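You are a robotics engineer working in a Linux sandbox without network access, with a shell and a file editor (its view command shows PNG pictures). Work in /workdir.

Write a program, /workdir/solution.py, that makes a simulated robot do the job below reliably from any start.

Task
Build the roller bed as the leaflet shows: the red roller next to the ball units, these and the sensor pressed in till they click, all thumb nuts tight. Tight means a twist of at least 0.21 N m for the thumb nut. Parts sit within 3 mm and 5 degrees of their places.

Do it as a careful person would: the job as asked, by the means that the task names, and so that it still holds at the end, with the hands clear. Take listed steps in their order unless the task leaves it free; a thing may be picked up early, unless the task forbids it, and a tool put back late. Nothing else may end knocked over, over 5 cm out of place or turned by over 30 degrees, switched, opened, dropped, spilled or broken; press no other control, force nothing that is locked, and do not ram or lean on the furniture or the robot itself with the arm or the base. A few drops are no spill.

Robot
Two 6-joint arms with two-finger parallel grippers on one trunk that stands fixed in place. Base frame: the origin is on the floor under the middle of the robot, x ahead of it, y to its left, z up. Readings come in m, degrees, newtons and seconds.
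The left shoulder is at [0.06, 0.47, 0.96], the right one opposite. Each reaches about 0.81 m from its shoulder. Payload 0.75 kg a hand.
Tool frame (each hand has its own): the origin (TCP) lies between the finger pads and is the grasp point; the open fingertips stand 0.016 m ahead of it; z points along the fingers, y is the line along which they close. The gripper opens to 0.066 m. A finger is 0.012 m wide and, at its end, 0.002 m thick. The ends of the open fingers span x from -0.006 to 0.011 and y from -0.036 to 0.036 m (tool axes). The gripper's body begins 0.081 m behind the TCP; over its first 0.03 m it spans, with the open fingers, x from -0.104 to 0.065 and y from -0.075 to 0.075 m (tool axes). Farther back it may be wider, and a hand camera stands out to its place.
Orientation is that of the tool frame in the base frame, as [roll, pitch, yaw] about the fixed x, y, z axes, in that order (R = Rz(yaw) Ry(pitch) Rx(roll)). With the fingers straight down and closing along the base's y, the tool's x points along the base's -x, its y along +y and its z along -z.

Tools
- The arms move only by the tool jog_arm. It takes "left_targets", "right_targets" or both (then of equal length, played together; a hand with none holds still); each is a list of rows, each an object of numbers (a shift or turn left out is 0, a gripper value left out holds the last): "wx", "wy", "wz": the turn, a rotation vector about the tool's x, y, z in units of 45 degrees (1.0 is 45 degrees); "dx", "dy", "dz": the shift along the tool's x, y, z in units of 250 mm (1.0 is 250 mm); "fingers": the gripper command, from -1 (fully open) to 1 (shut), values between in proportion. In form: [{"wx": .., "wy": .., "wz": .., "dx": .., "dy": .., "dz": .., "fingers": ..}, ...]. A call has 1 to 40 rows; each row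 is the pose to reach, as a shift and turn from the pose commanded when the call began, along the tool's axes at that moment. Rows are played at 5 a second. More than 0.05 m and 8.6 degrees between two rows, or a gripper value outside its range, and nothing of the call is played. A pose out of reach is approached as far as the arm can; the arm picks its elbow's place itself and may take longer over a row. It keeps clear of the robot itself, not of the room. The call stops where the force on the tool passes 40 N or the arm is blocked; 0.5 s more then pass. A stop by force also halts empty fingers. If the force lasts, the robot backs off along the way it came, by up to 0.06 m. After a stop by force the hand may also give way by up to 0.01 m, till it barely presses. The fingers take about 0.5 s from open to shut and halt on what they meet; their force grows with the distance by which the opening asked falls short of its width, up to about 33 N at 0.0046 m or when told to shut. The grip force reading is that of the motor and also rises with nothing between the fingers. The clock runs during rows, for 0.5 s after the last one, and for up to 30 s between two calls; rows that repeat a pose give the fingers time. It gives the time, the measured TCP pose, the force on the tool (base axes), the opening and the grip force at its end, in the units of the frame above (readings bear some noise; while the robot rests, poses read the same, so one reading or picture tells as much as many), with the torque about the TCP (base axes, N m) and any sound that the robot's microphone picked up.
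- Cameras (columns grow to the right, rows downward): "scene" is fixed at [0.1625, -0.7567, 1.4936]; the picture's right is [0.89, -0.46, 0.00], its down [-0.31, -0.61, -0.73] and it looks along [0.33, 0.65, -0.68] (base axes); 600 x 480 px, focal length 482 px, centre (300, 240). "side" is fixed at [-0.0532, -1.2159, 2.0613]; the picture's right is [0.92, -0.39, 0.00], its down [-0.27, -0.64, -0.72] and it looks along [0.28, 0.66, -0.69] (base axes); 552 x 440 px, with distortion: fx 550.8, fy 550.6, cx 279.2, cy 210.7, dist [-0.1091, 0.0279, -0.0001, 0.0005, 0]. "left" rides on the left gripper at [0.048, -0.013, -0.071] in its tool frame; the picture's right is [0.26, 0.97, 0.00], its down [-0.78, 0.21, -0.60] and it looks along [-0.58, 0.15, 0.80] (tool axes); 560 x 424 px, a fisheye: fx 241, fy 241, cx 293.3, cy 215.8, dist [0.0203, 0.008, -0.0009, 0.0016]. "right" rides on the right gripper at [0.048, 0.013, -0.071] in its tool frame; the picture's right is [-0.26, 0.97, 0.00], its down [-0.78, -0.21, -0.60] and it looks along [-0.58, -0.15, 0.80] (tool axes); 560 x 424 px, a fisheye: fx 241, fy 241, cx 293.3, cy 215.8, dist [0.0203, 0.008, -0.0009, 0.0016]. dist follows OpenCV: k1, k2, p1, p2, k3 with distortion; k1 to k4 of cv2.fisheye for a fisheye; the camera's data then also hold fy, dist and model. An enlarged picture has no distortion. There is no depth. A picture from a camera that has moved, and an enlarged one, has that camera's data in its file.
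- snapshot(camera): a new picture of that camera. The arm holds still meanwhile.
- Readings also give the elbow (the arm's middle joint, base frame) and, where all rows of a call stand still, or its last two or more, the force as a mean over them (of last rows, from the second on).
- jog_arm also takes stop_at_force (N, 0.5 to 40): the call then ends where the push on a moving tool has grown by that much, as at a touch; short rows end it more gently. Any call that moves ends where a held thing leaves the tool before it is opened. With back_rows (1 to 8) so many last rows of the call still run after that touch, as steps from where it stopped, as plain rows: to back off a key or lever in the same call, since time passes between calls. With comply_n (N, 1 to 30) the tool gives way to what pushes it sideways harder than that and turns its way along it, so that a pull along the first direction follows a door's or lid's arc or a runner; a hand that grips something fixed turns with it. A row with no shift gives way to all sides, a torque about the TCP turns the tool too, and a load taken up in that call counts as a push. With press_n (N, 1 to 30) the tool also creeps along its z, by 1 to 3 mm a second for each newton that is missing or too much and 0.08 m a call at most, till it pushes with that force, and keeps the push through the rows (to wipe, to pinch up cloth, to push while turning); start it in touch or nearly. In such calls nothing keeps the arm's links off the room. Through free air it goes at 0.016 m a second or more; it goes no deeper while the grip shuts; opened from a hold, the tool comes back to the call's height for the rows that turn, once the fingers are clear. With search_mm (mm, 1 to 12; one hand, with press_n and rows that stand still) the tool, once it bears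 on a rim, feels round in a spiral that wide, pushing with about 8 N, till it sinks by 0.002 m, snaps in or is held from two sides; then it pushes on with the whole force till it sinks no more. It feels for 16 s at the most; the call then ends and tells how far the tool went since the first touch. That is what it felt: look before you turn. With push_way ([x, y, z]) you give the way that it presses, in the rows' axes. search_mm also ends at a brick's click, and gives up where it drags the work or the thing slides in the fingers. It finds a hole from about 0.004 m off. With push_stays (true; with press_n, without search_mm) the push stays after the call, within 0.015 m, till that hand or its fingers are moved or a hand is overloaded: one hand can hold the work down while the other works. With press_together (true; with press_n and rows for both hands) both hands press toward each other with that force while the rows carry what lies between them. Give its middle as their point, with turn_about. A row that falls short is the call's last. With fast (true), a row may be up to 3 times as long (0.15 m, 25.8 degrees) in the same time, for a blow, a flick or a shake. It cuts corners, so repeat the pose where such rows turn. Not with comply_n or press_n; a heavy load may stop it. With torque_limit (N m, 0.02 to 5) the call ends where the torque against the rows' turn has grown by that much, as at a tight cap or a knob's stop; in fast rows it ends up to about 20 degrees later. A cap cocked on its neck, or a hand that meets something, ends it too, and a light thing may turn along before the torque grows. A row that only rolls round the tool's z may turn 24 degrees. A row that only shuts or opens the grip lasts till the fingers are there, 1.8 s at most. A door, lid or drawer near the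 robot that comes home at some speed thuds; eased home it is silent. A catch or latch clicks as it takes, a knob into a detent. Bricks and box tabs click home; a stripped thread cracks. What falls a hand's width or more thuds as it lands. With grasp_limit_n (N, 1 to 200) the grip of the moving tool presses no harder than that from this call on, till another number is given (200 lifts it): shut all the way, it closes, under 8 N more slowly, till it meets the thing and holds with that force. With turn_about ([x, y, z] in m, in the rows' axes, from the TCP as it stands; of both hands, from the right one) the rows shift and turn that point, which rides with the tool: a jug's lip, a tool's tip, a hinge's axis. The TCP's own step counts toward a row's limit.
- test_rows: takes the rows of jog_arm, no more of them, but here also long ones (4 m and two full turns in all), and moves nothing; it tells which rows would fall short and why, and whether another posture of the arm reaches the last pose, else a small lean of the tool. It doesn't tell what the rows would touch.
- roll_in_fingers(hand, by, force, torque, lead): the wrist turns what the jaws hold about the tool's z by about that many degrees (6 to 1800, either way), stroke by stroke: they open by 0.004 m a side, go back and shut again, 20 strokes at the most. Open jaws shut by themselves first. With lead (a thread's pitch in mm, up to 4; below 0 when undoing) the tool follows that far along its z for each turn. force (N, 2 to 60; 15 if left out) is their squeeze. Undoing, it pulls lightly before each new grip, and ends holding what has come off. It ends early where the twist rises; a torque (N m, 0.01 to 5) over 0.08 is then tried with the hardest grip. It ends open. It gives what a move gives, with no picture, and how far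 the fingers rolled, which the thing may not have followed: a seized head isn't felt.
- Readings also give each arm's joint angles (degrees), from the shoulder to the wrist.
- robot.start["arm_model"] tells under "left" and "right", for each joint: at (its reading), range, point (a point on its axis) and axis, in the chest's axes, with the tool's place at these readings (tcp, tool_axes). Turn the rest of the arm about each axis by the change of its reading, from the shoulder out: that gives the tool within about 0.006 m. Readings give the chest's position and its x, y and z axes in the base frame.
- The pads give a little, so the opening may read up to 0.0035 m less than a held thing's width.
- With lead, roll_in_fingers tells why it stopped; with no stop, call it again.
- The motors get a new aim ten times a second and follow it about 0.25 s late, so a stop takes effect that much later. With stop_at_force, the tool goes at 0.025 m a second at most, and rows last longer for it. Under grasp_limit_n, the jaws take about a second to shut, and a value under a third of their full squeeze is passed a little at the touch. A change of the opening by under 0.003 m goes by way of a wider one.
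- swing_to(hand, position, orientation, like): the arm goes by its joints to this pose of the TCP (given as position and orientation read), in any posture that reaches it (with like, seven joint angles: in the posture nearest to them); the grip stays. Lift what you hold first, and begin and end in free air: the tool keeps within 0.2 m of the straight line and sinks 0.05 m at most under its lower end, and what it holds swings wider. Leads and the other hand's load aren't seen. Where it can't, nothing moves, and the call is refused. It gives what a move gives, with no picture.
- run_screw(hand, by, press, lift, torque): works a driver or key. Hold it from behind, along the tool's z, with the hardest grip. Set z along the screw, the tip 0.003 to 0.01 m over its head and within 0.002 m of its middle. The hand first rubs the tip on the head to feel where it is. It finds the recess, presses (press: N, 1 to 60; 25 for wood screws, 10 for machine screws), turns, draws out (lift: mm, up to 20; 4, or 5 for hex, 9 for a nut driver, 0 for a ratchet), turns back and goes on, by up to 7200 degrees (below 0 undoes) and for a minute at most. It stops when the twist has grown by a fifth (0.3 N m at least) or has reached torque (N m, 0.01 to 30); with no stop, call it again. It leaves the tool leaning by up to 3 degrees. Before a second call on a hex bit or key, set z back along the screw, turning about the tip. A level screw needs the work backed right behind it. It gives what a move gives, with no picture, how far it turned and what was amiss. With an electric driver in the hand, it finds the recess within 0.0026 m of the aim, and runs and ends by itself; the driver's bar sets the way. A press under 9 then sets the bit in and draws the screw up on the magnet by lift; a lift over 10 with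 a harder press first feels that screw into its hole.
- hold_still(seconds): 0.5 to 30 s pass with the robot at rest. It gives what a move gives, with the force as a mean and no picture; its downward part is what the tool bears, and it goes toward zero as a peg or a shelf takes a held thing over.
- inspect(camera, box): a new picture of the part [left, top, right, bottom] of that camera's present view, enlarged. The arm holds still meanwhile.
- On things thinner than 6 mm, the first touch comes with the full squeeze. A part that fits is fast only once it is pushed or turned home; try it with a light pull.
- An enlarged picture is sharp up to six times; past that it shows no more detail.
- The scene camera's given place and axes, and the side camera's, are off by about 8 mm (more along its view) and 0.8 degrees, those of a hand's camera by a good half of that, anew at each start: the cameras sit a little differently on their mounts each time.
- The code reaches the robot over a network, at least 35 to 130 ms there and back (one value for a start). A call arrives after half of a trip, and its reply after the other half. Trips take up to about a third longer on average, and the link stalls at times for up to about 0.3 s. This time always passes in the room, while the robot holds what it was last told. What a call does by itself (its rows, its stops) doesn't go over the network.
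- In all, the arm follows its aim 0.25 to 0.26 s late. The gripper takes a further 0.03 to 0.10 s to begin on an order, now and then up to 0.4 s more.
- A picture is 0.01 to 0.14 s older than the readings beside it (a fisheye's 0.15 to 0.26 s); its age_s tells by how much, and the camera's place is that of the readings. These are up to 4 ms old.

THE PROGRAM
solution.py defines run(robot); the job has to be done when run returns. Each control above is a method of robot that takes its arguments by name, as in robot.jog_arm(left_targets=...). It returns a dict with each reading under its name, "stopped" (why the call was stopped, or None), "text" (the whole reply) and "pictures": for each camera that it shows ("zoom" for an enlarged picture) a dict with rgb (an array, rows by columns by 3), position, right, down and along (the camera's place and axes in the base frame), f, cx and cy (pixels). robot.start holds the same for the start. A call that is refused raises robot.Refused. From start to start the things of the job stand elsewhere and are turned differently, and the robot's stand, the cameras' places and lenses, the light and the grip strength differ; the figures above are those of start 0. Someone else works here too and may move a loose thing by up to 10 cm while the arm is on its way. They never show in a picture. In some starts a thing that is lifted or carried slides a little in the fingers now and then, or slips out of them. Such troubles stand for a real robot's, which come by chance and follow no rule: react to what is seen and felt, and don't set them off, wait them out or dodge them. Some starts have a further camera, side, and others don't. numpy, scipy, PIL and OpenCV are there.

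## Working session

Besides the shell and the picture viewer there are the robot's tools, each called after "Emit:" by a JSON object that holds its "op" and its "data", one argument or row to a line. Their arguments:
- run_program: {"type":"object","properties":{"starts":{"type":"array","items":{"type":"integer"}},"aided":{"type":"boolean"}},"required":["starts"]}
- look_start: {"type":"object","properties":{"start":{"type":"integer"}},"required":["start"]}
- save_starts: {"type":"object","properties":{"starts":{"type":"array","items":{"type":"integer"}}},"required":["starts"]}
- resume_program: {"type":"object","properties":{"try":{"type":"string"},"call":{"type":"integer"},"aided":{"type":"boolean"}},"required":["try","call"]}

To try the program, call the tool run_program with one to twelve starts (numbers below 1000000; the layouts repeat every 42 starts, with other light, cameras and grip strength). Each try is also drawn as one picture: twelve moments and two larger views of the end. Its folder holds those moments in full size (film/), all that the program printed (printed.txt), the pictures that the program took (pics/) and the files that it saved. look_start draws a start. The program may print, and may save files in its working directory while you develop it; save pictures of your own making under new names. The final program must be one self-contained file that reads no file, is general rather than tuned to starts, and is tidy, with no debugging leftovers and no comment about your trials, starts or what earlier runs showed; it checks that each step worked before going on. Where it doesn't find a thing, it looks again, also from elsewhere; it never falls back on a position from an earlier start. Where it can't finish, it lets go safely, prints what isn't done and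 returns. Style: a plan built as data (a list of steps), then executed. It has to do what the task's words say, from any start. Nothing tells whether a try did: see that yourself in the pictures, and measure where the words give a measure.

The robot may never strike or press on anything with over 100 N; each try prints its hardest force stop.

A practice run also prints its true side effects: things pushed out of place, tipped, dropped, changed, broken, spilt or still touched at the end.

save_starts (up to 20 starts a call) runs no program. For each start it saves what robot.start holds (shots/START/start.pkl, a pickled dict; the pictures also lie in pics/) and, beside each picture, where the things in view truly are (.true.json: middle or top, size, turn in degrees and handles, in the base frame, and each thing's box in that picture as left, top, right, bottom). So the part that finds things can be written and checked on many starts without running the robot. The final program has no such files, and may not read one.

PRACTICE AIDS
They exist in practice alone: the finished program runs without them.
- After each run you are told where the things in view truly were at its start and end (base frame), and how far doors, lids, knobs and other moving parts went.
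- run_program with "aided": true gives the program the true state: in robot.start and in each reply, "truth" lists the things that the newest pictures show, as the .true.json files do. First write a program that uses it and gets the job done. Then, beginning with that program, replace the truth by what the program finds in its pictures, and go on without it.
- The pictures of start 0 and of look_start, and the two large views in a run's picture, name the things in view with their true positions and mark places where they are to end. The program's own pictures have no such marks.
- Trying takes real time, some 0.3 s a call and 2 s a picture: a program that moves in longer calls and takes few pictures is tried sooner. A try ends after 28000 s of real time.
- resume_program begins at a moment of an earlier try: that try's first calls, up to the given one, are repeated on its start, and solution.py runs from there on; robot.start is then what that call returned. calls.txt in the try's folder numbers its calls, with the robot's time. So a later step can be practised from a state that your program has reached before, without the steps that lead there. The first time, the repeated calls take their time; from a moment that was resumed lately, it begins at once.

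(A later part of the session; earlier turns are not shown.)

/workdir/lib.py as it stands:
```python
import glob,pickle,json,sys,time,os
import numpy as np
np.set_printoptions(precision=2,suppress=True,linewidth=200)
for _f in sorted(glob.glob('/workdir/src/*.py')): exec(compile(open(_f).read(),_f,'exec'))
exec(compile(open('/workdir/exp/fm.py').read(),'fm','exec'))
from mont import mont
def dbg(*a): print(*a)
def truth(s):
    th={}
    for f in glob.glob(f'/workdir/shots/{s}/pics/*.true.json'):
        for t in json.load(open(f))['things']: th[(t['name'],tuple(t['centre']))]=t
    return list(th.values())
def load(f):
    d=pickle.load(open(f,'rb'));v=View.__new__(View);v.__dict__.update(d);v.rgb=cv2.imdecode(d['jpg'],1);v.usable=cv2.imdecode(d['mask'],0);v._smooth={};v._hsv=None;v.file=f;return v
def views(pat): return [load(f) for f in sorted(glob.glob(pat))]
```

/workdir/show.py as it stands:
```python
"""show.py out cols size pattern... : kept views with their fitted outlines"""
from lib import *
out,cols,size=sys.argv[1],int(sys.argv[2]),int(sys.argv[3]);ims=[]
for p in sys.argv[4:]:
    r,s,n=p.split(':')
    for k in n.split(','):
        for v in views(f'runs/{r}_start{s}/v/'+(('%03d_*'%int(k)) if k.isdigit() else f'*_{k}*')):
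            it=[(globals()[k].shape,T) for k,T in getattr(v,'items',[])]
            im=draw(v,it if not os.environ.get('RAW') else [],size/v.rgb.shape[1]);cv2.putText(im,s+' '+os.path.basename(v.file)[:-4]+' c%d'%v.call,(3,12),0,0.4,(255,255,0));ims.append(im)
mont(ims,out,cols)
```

Emit:
{"op": "run_program", "data": {
  "starts": [16,58,6,48],
  "aided": true
}}

```text
start 16: the program ran to its end; ended at 411 s after 110 calls; force stops 1, the hardest at 60 N; side effects: rb nut1 is still touched; picture: runs/012_start16/film.png
truly, at the start (base frame, m): steel roller middle [0.436, 0.541, 0.756], turned -71.0 degrees; steel roller middle [0.393, 0.381, 0.761], turned -88.0 degrees; steel roller middle [0.686, 0.275, 0.756], turned -41.0 degrees; steel roller middle [0.399, 0.231, 0.761], turned -88.0 degrees; brake roller middle [0.395, 0.331, 0.761], turned -88.0 degrees; guide rail middle [0.281, 0.028, 0.747], turned -93.0 degrees; guide rail middle [0.333, -0.001, 0.747], turned -90.0 degrees; ball unit middle [0.493, -0.224, 0.76], turned -69.0 degrees; ball unit middle [0.537, -0.336, 0.76], turned -69.0 degrees; pallet sensor middle [0.515, -0.28, 0.758], turned -69.0 degrees; thumb nut middle [0.457, -0.174, 0.749], turned -163.0 degrees; thumb nut middle [0.314, -0.234, 0.749], turned 125.0 degrees; thumb nut middle [0.286, -0.318, 0.749], turned 126.0 degrees; thumb nut middle [0.487, -0.423, 0.749], turned 135.0 degrees; roller rest middle [0.395, 0.331, 0.745], turned -88.0 degrees; nut board middle [0.483, -0.293, 0.748], turned -69.0 degrees
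truly, at the end (base frame, m): steel roller middle [0.436, 0.541, 0.756], turned -71.0 degrees; steel roller middle [0.393, 0.381, 0.761], turned -88.0 degrees; steel roller middle [0.686, 0.275, 0.756], turned -41.0 degrees; steel roller middle [0.399, 0.231, 0.761], turned -88.0 degrees; brake roller middle [0.395, 0.331, 0.761], turned -88.0 degrees; guide rail middle [0.281, 0.028, 0.747], turned -93.0 degrees; guide rail middle [0.333, -0.001, 0.747], turned -90.0 degrees; ball unit middle [0.493, -0.224, 0.76], turned -69.0 degrees; ball unit middle [0.537, -0.336, 0.76], turned -69.0 degrees; pallet sensor middle [0.515, -0.28, 0.758], turned -69.0 degrees; thumb nut middle [0.457, -0.174, 0.749], turned -163.0 degrees; thumb nut middle [0.403, -0.13, 0.807], turned 124.0 degrees; thumb nut middle [0.286, -0.318, 0.749], turned 126.0 degrees; thumb nut middle [0.487, -0.423, 0.749], turned 135.0 degrees; nut board middle [0.483, -0.293, 0.748], turned -69.0 degrees; roller rest middle [0.395, 0.331, 0.745], turned -88.0 degrees

start 58: the program ran to its end; ended at 223 s after 102 calls; force stops 0; side effects: none; picture: runs/012_start58/film.png
truly, at the start (base frame, m): steel roller middle [0.436, 0.541, 0.756], turned -71.0 degrees; steel roller middle [0.393, 0.381, 0.761], turned -88.0 degrees; steel roller middle [0.686, 0.275, 0.756], turned -41.0 degrees; steel roller middle [0.399, 0.231, 0.761], turned -88.0 degrees; brake roller middle [0.395, 0.331, 0.761], turned -88.0 degrees; guide rail middle [0.281, 0.028, 0.747], turned -93.0 degrees; guide rail middle [0.333, -0.001, 0.747], turned -90.0 degrees; ball unit middle [0.493, -0.224, 0.76], turned -69.0 degrees; ball unit middle [0.537, -0.336, 0.76], turned -69.0 degrees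; pallet sensor middle [0.515, -0.28, 0.758], turned -69.0 degrees; thumb nut middle [0.457, -0.174, 0.749], turned -163.0 degrees; thumb nut middle [0.314, -0.234, 0.749], turned 125.0 degrees; thumb nut middle [0.286, -0.318, 0.749], turned 126.0 degrees; thumb nut middle [0.487, -0.423, 0.749], turned 135.0 degrees; roller rest middle [0.395, 0.331, 0.745], turned -88.0 degrees; nut board middle [0.483, -0.293, 0.748], turned -69.0 degrees
truly, at the end (base frame, m): steel roller middle [0.436, 0.541, 0.756], turned -71.0 degrees; steel roller middle [0.393, 0.381, 0.761], turned -88.0 degrees; steel roller middle [0.686, 0.275, 0.756], turned -41.0 degrees; steel roller middle [0.399, 0.231, 0.761], turned -88.0 degrees; brake roller middle [0.395, 0.331, 0.761], turned -88.0 degrees; guide rail middle [0.281, 0.028, 0.747], turned -93.0 degrees; guide rail middle [0.333, -0.001, 0.747], turned -90.0 degrees; ball unit middle [0.493, -0.224, 0.76], turned -69.0 degrees; ball unit middle [0.537, -0.336, 0.76], turned -69.0 degrees; pallet sensor middle [0.515, -0.28, 0.758], turned -69.0 degrees; thumb nut middle [0.457, -0.174, 0.749], turned -163.0 degrees; thumb nut middle [0.547, -0.13, 0.811], turned 149.0 degrees; thumb nut middle [0.286, -0.318, 0.749], turned 126.0 degrees; thumb nut middle [0.487, -0.423, 0.749], turned 135.0 degrees; nut board middle [0.483, -0.293, 0.748], turned -69.0 degrees; leaflet middle [0.803, -0.059, 0.873], turned -99.0 degrees

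start 6: the program ran to its end; ended at 218 s after 115 calls; force stops 0; side effects: none; picture: runs/012_start6/film.png
truly, at the start (base frame, m): steel roller middle [0.541, 0.564, 0.756], turned -68.0 degrees; steel roller middle [0.621, 0.401, 0.761], turned -100.0 degrees; steel roller middle [0.419, 0.325, 0.756], turned -2.0 degrees; steel roller middle [0.594, 0.253, 0.761], turned -100.0 degrees; brake roller middle [0.612, 0.352, 0.761], turned -100.0 degrees; guide rail middle [0.385, -0.184, 0.747], turned -88.0 degrees; guide rail middle [0.438, 0.028, 0.747], turned -93.0 degrees; ball unit middle [0.595, -0.22, 0.76], turned -89.0 degrees; ball unit middle [0.596, -0.34, 0.76], turned -89.0 degrees; pallet sensor middle [0.596, -0.28, 0.758], turned -89.0 degrees; thumb nut middle [0.428, -0.18, 0.749], turned 48.0 degrees; thumb nut middle [0.424, -0.264, 0.749], turned 83.0 degrees; thumb nut middle [0.467, -0.336, 0.754], turned -76.0 degrees; thumb nut middle [0.538, -0.435, 0.749], turned 79.0 degrees; nut board middle [0.561, -0.28, 0.748], turned -89.0 degrees
truly, at the end (base frame, m): steel roller middle [0.541, 0.564, 0.756], turned -68.0 degrees; steel roller middle [0.621, 0.401, 0.761], turned -100.0 degrees; steel roller middle [0.419, 0.325, 0.756], turned -2.0 degrees; steel roller middle [0.594, 0.253, 0.761], turned -100.0 degrees; brake roller middle [0.612, 0.352, 0.761], turned -100.0 degrees; guide rail middle [0.649, 0.02, 0.806], turned -91.0 degrees; guide rail middle [0.503, 0.021, 0.792], turned -90.0 degrees; ball unit middle [0.595, -0.22, 0.76], turned -89.0 degrees; ball unit middle [0.596, -0.34, 0.76], turned -89.0 degrees; pallet sensor middle [0.596, -0.28, 0.758], turned -89.0 degrees;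 thumb nut middle [0.428, -0.18, 0.749], turned 48.0 degrees; thumb nut middle [0.424, -0.264, 0.749], turned 83.0 degrees; thumb nut middle [0.467, -0.336, 0.754], turned -76.0 degrees; thumb nut middle [0.538, -0.435, 0.749], turned 79.0 degrees; nut board middle [0.561, -0.28, 0.748], turned -89.0 degrees; roller rest middle [0.612, 0.352, 0.745], turned -100.0 degrees

start 48: the program ran to its end; ended at 213 s after 113 calls; force stops 0; side effects: none; picture: runs/012_start48/film.png
truly, at the start (base frame, m): steel roller middle [0.541, 0.564, 0.756], turned -68.0 degrees; steel roller middle [0.622, 0.401, 0.761], turned -100.0 degrees; steel roller middle [0.42, 0.324, 0.756], turned -2.0 degrees; steel roller middle [0.594, 0.253, 0.761], turned -100.0 degrees; brake roller middle [0.613, 0.351, 0.761], turned -100.0 degrees; guide rail middle [0.385, -0.185, 0.747], turned -88.0 degrees; guide rail middle [0.438, 0.028, 0.747], turned -93.0 degrees; ball unit middle [0.595, -0.22, 0.76], turned -89.0 degrees; ball unit middle [0.596, -0.34, 0.76], turned -89.0 degrees; pallet sensor middle [0.595, -0.28, 0.758], turned -89.0 degrees; thumb nut middle [0.428, -0.18, 0.749], turned 48.0 degrees; thumb nut middle [0.424, -0.264, 0.749], turned 83.0 degrees; thumb nut middle [0.467, -0.336, 0.754], turned -76.0 degrees; thumb nut middle [0.538, -0.435, 0.749], turned 79.0 degrees; nut board middle [0.56, -0.281, 0.748], turned -89.0 degrees
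truly, at the end (base frame, m): steel roller middle [0.541, 0.564, 0.756], turned -68.0 degrees; steel roller middle [0.622, 0.401, 0.761], turned -100.0 degrees; steel roller middle [0.42, 0.324, 0.756], turned -2.0 degrees; steel roller middle [0.594, 0.253, 0.761], turned -100.0 degrees; brake roller middle [0.613, 0.351, 0.761], turned -100.0 degrees; guide rail middle [0.647, 0.02, 0.792], turned -90.0 degrees; guide rail middle [0.503, 0.019, 0.792], turned -90.0 degrees; ball unit middle [0.595, -0.22, 0.76], turned -89.0 degrees; ball unit middle [0.596, -0.34, 0.76], turned -89.0 degrees; pallet sensor middle [0.595, -0.28, 0.758], turned -89.0 degrees; thumb nut middle [0.369, -0.217, 0.749], turned 48.0 degrees; thumb nut middle [0.424, -0.264, 0.749], turned 83.0 degrees; thumb nut middle [0.467, -0.336, 0.754], turned -76.0 degrees; thumb nut middle [0.538, -0.435, 0.749], turned 79.0 degrees; nut board middle [0.56, -0.281, 0.748], turned -89.0 degrees; roller rest middle [0.613, 0.351, 0.745], turned -100.0 degrees
```

```bash
cd /workdir && ./lg 012 16 | tail -n +18 | grep -v "turned thumb"| cut -c1-330; echo; ./lg 012 58 | tail -n +18 | grep -v "turned thumb" | head -34
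```

```text
[32 61 4] plan thumb nut cost inf theta 0 rooms 0.0 15.6
[32 61 4] plan thumb nut cost 0.40 theta 0 rooms 7.5 15.6
[34 65 4] refit thumb nut score 0.98 105 [5.74 -1.14 -0.72 -0.23 -0.28 -0.45]
[38 71 4] at grasp [0.3 -0.63 -0.01 -0.06 0.02 0.01] F [3 2 -0.9] M [-0.11 0.16 -0.04] open 37.0 0.2
[39 72 4] shut [0.75 -0.29 -0.14 0.08 -0.16 -0.02] F [3.85 3.94 -0.18] M [-0.11 0.22 -0.07] open 26.7 33.0
[41 75 4] lifted F [0.4 0.5 1.4] M [-0.14 0.19 -0.06] open 26.7 32.5
[42 75 4] inhand thumb nut score 0.93 83 [1.36 0.3 -0.14 -0.27 -0.53 0.36]
[44 78 4] sight right doubt 1.5 score 0.67 n 373 [2]
[45 78 4] inhand thumb nut score 0.98 82 [-0.03 -0.07 -0.04 -0.52 0.24 0.05]
[50 86 4] hover True [0.47 -0.15 3.7 -0.02 0.08 -0.06] F [-4 -3.4 -0.7] M [0.17 -0.14 -0.02] open 26.7 32.7
[52 87 5] down -4 [0.32 0.75 -3.11 0.03 -0.03 -0.07] F [1.3 1.5 0.4] M [-0.11 0.16 -0.02] open 26.7 33.3
[53 89 5] down -8 [0.29 0.27 -7.03 0.02 -0.07 -0.25] F [-0.3 -2 3] M [0.15 -0.01 -0.01] open 26.4 33.0
[54 89 5] on thumb nut score 0.99 80 [-0.14 -0.18 -0.09 -0.58 0.53 0.64]
[54 89 5] rel goal [0.17 0.11 -7.12 0.09 0.85 113.33]
[54 89 5] TRUTH [([0.403, -0.13, 0.813], 114.0, 0)]
[54 89 5] range -70 70
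[55 94 5] turned [0.2 0.27 -6.81 0.05 -0.38 0.23] F [4.1 2.9 1] M [-0.28 0.07 0.07] open 26.4 33.4
[57 95 5] rel goal [0.13 0.16 -6.94] [-0.41 0.58]
[57 95 5] TRUTH [([0.403, -0.13, 0.813], 45.0, 0)]
[60 106 5] turned [0.15 0.03 -6.01 0.12 -0.29 0.07] F [-2.9 -4.5 0.6] M [0.22 -0.18 0.02] open 26.7 32.7
[62 108 5] rel goal [0.15 0.18 -7.4] [-0.33 0.66]
[62 108 5] TRUTH [([0.403, -0.13, 0.813], -91.0, 0)]
[65 119 5] turned [1.02 -0.26 -7.15 0.05 -0.14 0.04] F [2.6 1.4 2.7] M [-0.11 0.22 0] open 26.4 33.2
[67 120 5] rel goal [0.18 0.07 -7.78] [-0.46 0.56]
[67 120 5] TRUTH [([0.403, -0.13, 0.813], 135.0, 0)]
[70 131 5] turned [0.18 0.15 -7.42 0.18 -0.13 0.14] F [-0.6 -2 1] M [0.26 -0.16 0.01] open 26.7 32.6
[72 132 5] rel goal [-0.02 0.25 -8.03] [-0.41 0.57]
[72 132 5] TRUTH [([0.403, -0.13, 0.812], 0.0, 0)]
[75 144 5] turned [0.13 0.05 -8.38 0.13 -0.2 0.03] F [1.4 1.1 1.1] M [0.22 -0.09 0] open 26.4 33.0
[77 145 5] rel goal [-0.1 0.14 -8.36] [-0.39 0.58]
[77 145 5] TRUTH [([0.403, -0.13, 0.812], -134.0, 0)]
[80 156 5] turned [-0.32 0.54 -7.26 0.16 -0.16 0.24] F [1.3 1.8 4] M [-0.11 0.24 -0.01] open 26.7 33.1
[82 157 5] rel goal [0.04 0.34 -8.72] [-0.45 0.56]
[82 157 5] TRUTH [([0.403, -0.13, 0.811], 91.0, 0)]
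[85 168 5] turned [0.75 -0.1 -7.87 0.15 -0.21 0.14] F [-1.9 -3.1 3.5] M [-0.13 0.01 0.08] open 26.4 32.8
[87 170 5] rel goal [0.09 0.21 -8.87] [-0.58 0.47]
[87 170 5] TRUTH [([0.403, -0.13, 0.811], -43.0, 0)]
[90 181 5] turned [-0.67 0.72 -8.94 -0.05 -0.12 0.42] F [-5.5 -4.4 3.4] M [0.05 -0.23 0.04] open 26.7 33.6
[92 182 6] rel goal [0.09 0.39 -9.41] [-0.46 0.62]
[92 182 6] TRUTH [([0.403, -0.13, 0.811], -177.0, 0)]
[95 193 6] turned [0.6 -0.08 -8.63 0.2 -0.24 0.14] F [-1.5 -2.2 3.3] M [0.2 -0.1 0] open 26.4 32.6
[97 194 6] rel goal [0.2 0.12 -9.82] [-0.62 0.42]
[97 194 6] TRUTH [([0.403, -0.13, 0.81], 48.0, 0)]
[100 206 6] turned [0.2 0.09 -10.17 0.13 -0.2 0.12] F [-4 -3.2 0.1] M [0.17 -0.16 0.02] open 26.7 33.5
[102 207 6] rel goal [0.24 0.13 -10.27] [-0.7 0.33]
[102 207 6] TRUTH [([0.403, -0.13, 0.81], -87.0, 0)]
[103 208 6] centred F [0.3 0.6 -2.3] M [0.19 -0.1 -0.04] open 35.6 0.1
[104 276 6] ['time: 276.3', 'fingers rolled: 620.0', 'strokes: 4']
[104 276 6] rolled [-2.01 -8.79 -17.96 1.93 3.29 -156.15] F [4.52 4.72 0.06] M [-0.1 0.12 -0.01] open 66.0 0.1
[105 276 6] rolled thumb nut score 0.92 106 [-0.02 0.11 6.18 0.09 0.49 6.77]
[105 276 6] rel goal [0.22 0.24 -11.78]
[105 276 6] TRUTH [([0.403, -0.13, 0.808], 11.0, 0)]
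[106 361 6] STOPPED roll_in_fingers the twist at the wrist rose to the torque asked for
[106 361 6] ['time: 361.4', 'fingers rolled: 244.0', 'strokes: 4', 'stopped: the twist at the wrist rose to the torque asked for']
[106 361 6] rolled [-2.72 -0.86 -35.21 0.2 3.54 -141.33] F [-0.57 -0.54 -0.14] M [0.14 -0.23 0.01] open 66.0 0.0
[107 361 6] rolled thumb nut score 0.23 71 [-1.99 -2.86 -0.23 0.97 -1.45 6.11]
[107 361 6] rel goal [-1.77 -2.62 -35.44]
[107 361 6] TRUTH [([0.403, -0.13, 0.807], 124.0, 0)]
[108 409 6] STOPPED roll_in_fingers the grip shut on nothing
[108 409 6] ['time: 409.2', 'fingers rolled: 0.0', 'strokes: 0', 'stopped: the grip shut on nothing']
[108 409 6] rolled [3.31 -4.76 -33.87 0.31 0.4 -19.35] F [-1.08 -2.74 2.48] M [-0.22 -0.07 -0.09] open 33.7 14.9
[109 409 6] rolled thumb nut score 0.23 82 [0.51 -1.28 0.24 0.46 -0.51 1.15]
[109 409 6] rel goal [-1.26 -3.9 -33.63]
[109 409 6] TRUTH [([0.403, -0.13, 0.807], 124.0, 0)]
[110 411 6] STOPPED jog_arm stopped in row 6 (right hand): the force on the tool passed its limit at 60 N (the readings are from after the stop); the commanded pose is now the measured one

[32 64 5] plan thumb nut cost inf theta 40 rooms 0.0 14.7
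[32 64 5] plan thumb nut cost 2.41 theta 40 rooms 5.2 14.7
[35 73 5] refit thumb nut score 0.98 106 [4.41 -1.13 -0.68 -0.31 0.26 -0.47]
[38 78 5] at grasp [-0.23 -0.5 -0.42 -0.12 0.06 0.07] F [1.8 -0.3 -0.1] M [-0.03 0.19 -0.04] open 37.0 0.0
[39 79 5] shut [-0.01 -0.44 -0.55 -0.09 0 0.06] F [1.64 1.18 0.17] M [-0.09 0.2 0] open 26.7 28.8
[41 82 5] lifted F [3.3 2 -1.1] M [-0.09 0.16 0.01] open 26.7 29.4
[42 82 5] inhand thumb nut score 0.98 103 [0.04 -0.28 0.49 -0.93 -0.22 -0.2]
[45 92 5] sight right doubt 2.1 score 0.75 n 201 [2]
[46 92 5] inhand thumb nut score 0.88 103 [-0.07 0.07 0.02 0.02 0.02 -0.61]
[49 97 5] hover True [0.05 0.41 3.9 0.02 0.11 -0.02] F [-3.9 -3.9 -1.1] M [0.13 -0.05 0.12] open 26.5 29.3
[51 99 5] down -4 [1.15 0.66 -0.13 0.32 -0.2 -0.06] F [1.7 1.9 0.4] M [0.07 -0.05 0.1] open 26.5 28.8
[52 101 5] down -8 [0.58 0.4 -1.51 0.4 -0.21 -0.17] F [-2.1 -1.9 0.7] M [0.04 0.01 0.02] open 26.5 29.1
[53 101 5] on thumb nut score 0.90 102 [-0.17 -0.18 0.17 -0.81 0.46 -0.38]
[53 101 5] rel goal [0.49 0.35 -1.32 -0.51 -0.03 -68.91]
[53 101 5] TRUTH [([0.547, -0.129, 0.819], -69.0, 1)]
[53 101 5] range -45 70
[54 106 5] turned [0.35 -0.76 -3.86 0.44 0.38 -0.47] F [-2.8 -4.7 -0.4] M [0.02 -0.05 0.01] open 26.5 28.8
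[56 107 5] rel goal [-5.81 6.94 0.64] [-1 1.51]
[56 107 5] TRUTH [([0.547, -0.13, 0.813], -114.0, 0)]
[59 118 5] turned [-0.92 1.32 -0.24 0.87 0.31 -0.43] F [-1.8 -2.7 0.5] M [0.03 0.02 -0.11] open 26.2 29.1
[61 120 6] rel goal [-5.68 7.14 0.9] [-2.08 0.87]
[61 120 6] TRUTH [([0.547, -0.13, 0.813], 153.0, 0)]
[64 131 6] turned [0.32 0.15 1.59 0.88 0.17 -0.51] F [-9.8 -12.3 -0.2] M [0.16 -0.31 0.18] open 26.2 28.6
[66 132 6] rel goal [-6.69 8.23 1.81] [-2.16 -0.18]
[66 132 6] TRUTH [([0.547, -0.13, 0.813], 62.0, 0)]
[69 144 6] turned [1.21 -0.51 3.44 0.93 -0.1 -0.81] F [-10.7 -13.7 0.1] M [0.19 -0.36 0.16] open 26.0 29.0
[71 145 6] rel goal [-6.91 8.88 2] [-2.43 -0.74]
[71 145 6] TRUTH [([0.547, -0.13, 0.813], -30.0, 0)]
[74 156 6] turned [0.14 0.19 2.41 0.86 -0 -0.45] F [-3.8 -5.8 0] M [0.05 -0.2 0.05] open 26.0 29.0
[76 158 6] rel goal [-6.42 8.34 0.97] [-3 -1.39]
[76 158 6] TRUTH [([0.547, -0.13, 0.812], -120.0, 0)]
[79 169 6] turned [0.13 0.22 1.06 0.83 0.11 -0.25] F [-1.7 -2.7 1.2] M [0.08 -0.21 0.1] open 26.2 29.0
[81 170 6] rel goal [-6.26 8.06 0.67] [-3.73 -1.22]
[81 170 6] TRUTH [([0.547, -0.13, 0.812], 149.0, 0)]
```

```bash
cd /workdir && for s in 6 48; do ./lg 012 $s "sight|held F" | tail -n +6 | sed 's/ M \[[^]]*\]//; s/guide rail //' | head -42 | grep -v -E "^\[[0-9 ]*\] roll" ; echo; done; ./py show.py tmp/a.png 4 350 012:6:13,14,19,20 012:48:13,14,19,20
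```

```text
[34 68 4] refit score 0.97 162 [1.91 -1.24 -1.72 -0.14 -0.47 -0.21]
[34 68 4] room 0.0028276647354480433
[36 75 5] refit score 0.97 130 [-0.26 1.51 -0.19 -0.02 -0.4 0.14]
[36 75 5] room 0.003207745954829311
[44 88 5] shut [4.37 2.72 -0.23 1.09 -2.12 -1.81] F [1.75 1.4 -0.01] open 27.0 33.1
[44 88 5] shut [-0.03 0.03 -0.45 -1.27 -2 2.57] F [-2.05 -3.87 5.67] open 31.1 32.8
[46 90 5] inhand score 0.90 59 [7.09 -1.07 6.62 -2.32 -6.49 0.47]
[46 90 5] held F [3.5 1.9 -1.9] open 25.3 32.9
[47 90 5] inhand score 0.85 51 [1.04 3.17 5.16 1.99 -6.32 -0.71]
[47 90 5] held F [-0.9 -4.7 0.7] open 29.0 33.3
[47 90 5] TRUTH [([0.385, -0.183, 0.834], -89.0, 9)]
[51 95 5] inhand score 0.83 58 [0.41 -0.05 -0.05 -0.04 -0.37 0.09]
[51 95 5] held F [-3.6 4.2 -0.7] open 25.1 33.6
[52 95 5] inhand score 0.79 53 [5.6 1.72 3.4 1.57 -0.93 -2.12]
[52 95 5] held F [-3.2 -5.5 0.1] open 27.4 33.0
[52 95 5] TRUTH [([0.646, 0.025, 0.834], -92.0, 11)]
[54 111 5] inhand score 0.84 58 [0.04 0.16 -0.5 0.24 -0.09 0.03]
[54 111 5] held F [-3.6 4.2 -0.7] open 25.1 33.6
[55 111 5] inhand score 0.77 53 [2.85 0.07 -0.8 -0.23 -0.47 -0.97]
[55 111 5] held F [-3.2 -5.5 0.1] open 27.4 33.0
[55 111 5] TRUTH [([0.647, 0.025, 0.834], -91.0, 11)]
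[62 122 5] False
[62 122 5] down 30 [-1.15 0.76 28.23 1.87 -3 -3.51] F [2.1 1.4 -1.1] open 25.3 32.9
[62 122 5] down 30 [-4.26 4.75 30.16 -3.01 -4.02 6.28] F [-8.8 -4.4 -1.2] open 28.6 33.0
[63 124 5] down 24 [1.75 -0.79 27.14 2.18 -4.45 -4.08] F [8.9 -0.7 0.6] open 25.2 33.0
[63 124 5] down 24 [-2.41 2.95 25.23 -2.85 -3.91 5.73] F [6.3 1.4 0] open 28.6 33.4
[64 126 5] down 18 [2.19 -1.15 26.86 2.13 -5.14 -4.46] F [0.4 1.1 2.2] open 25.1 33.2
[64 126 5] down 18 [-1.51 2.44 21.72 -2.56 -3.83 5.42] F [-5.2 -4.2 1.2] open 28.8 33.1
[65 128 5] down 8 [3.56 -2.07 25.96 1.71 -5.73 -4.64] F [-7.4 5.6 7.5] open 25.3 33.1
[65 128 5] down 8 [-0.63 2.24 14.1 -2.09 -3.47 4.61] F [-12.1 -8 5.8] open 29.1 33.0
[66 130 5] down 0 [5.29 -1.96 25.36 0.64 -5.36 -3.74] F [-11.9 7.5 12.6] open 26.0 33.3
[66 130 5] down 0 [0.41 2.46 13.37 -1.48 -3.37 4.6] F [-10.4 -7.8 9.6] open 29.3 33.1
[67 130 5] inhand score 0.84 56 [-2.6 1.01 -9.28 4.17 6.25 -0.52]
[67 130 5] held F [-11.9 7.5 12.6] open 26.0 33.3
[68 130 5] inhand score 0.81 55 [-0.29 -1.32 -0.93 -0.45 4.63 -0.08]

[34 68 4] refit score 0.99 209 [1.46 -0.13 -1.97 -0.07 -0.46 -0.01]
[34 68 4] room 0.0026890447186953548
[36 74 5] refit score 0.97 152 [-0.34 2.75 0.62 0.06 -0.44 0.1]
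[36 74 5] room 0.003451024728408858
[45 88 5] shut [1.2 0.48 1.36 0.86 -1.49 -1.38] F [0.3 1.33 0.34] open 22.4 32.8
[45 88 5] shut [-0.36 0.43 0.2 -0.56 -1.36 1.38] F [1.03 -1.86 0.67] open 24.6 33.1
[47 91 5] inhand score 0.94 55 [3.34 -1.36 2.83 -0.77 0.23 0.24]
[47 91 5] held F [2 -0.2 -2.2] open 22.3 32.7
[48 91 5] inhand score 0.98 48 [1.39 1.08 0.91 0.04 0.33 -0.31]
[48 91 5] held F [-0.6 -2.2 -0.4] open 24.2 33.1
[48 91 5] TRUTH [([0.386, -0.184, 0.836], -88.0, 1)]
[52 96 5] inhand score 0.90 55 [0.12 -0.06 -0.39 0.14 0.5 0.1]
[52 96 5] held F [-3.5 1.9 -0.3] open 22.2 33.0
[53 96 5] inhand score 0.90 47 [0.65 0.73 -0.03 -0.03 0.82 -0.27]
[53 96 5] held F [-9 -4.3 -2] open 23.9 32.8
[53 96 5] TRUTH [([0.647, 0.02, 0.835], -90.0, 1)]
[55 112 5] inhand score 0.91 55 [-0.48 -0.1 -0.29 0.1 0 -0.19]
[55 112 5] held F [-3.5 1.9 -0.3] open 22.2 33.0
[56 112 5] inhand score 0.87 48 [0.67 0.09 -0.03 -0.01 -0.22 -0.23]
[56 112 5] held F [-9 -4.3 -2] open 23.9 32.8
[56 112 5] TRUTH [([0.648, 0.02, 0.836], -90.0, 0)]
[63 122 5] False
[63 122 5] down 30 [-0.14 -0.97 29.4 0.52 -1.4 -1.53] F [9.3 -2.8 -1.7] open 22.0 33.4
[63 122 5] down 30 [-0.67 0.34 28.81 -0.77 -1.2 1.67] F [2.8 1.6 -2] open 23.8 33.2
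[64 124 5] down 24 [-0.28 -0.65 24.5 0.72 -1.75 -1.8] F [5.2 -2.2 -0.8] open 22.0 33.7
[64 124 5] down 24 [-0.94 0.44 24.16 -0.9 -1.4 1.7] F [-6.7 -2.5 -1.7] open 23.8 33.2
[65 126 5] down 18 [-0.22 -0.24 18.02 0.72 -1.51 -1.53] F [-2.4 0.7 -1.3] open 22.0 32.9
[65 126 5] down 18 [-0.24 0.5 19.15 -0.7 -1.65 1.81] F [0.5 -1.2 -0.6] open 23.6 33.5
[66 128 5] down 8 [1.58 -0.35 14.92 0.36 -1.95 -1.67] F [-2.4 2.6 5.1] open 22.0 33.1
[66 128 5] down 8 [1.12 0.28 14.81 -0.4 -1.67 1.63] F [-7.2 -3.3 4.1] open 23.6 33.1
[67 130 5] down 0 [1.98 -0.19 14.21 -0.03 -2.16 -1.77] F [-7.8 5.6 9.9] open 21.8 33.1
[67 130 5] down 0 [1.6 0.24 14.29 0.02 -1.95 1.64] F [-11.8 -7.6 11.2] open 23.6 33.2
[68 130 5] inhand score 0.86 54 [-0.66 -0.26 -2.92 1.14 1.42 -0.14]
[68 130 5] held F [-7.8 5.6 9.9] open 21.8 33.1
[69 130 5] inhand score 0.87 47 [-0.73 1.45 -2.21 -0.71 0.89 0.35]
```

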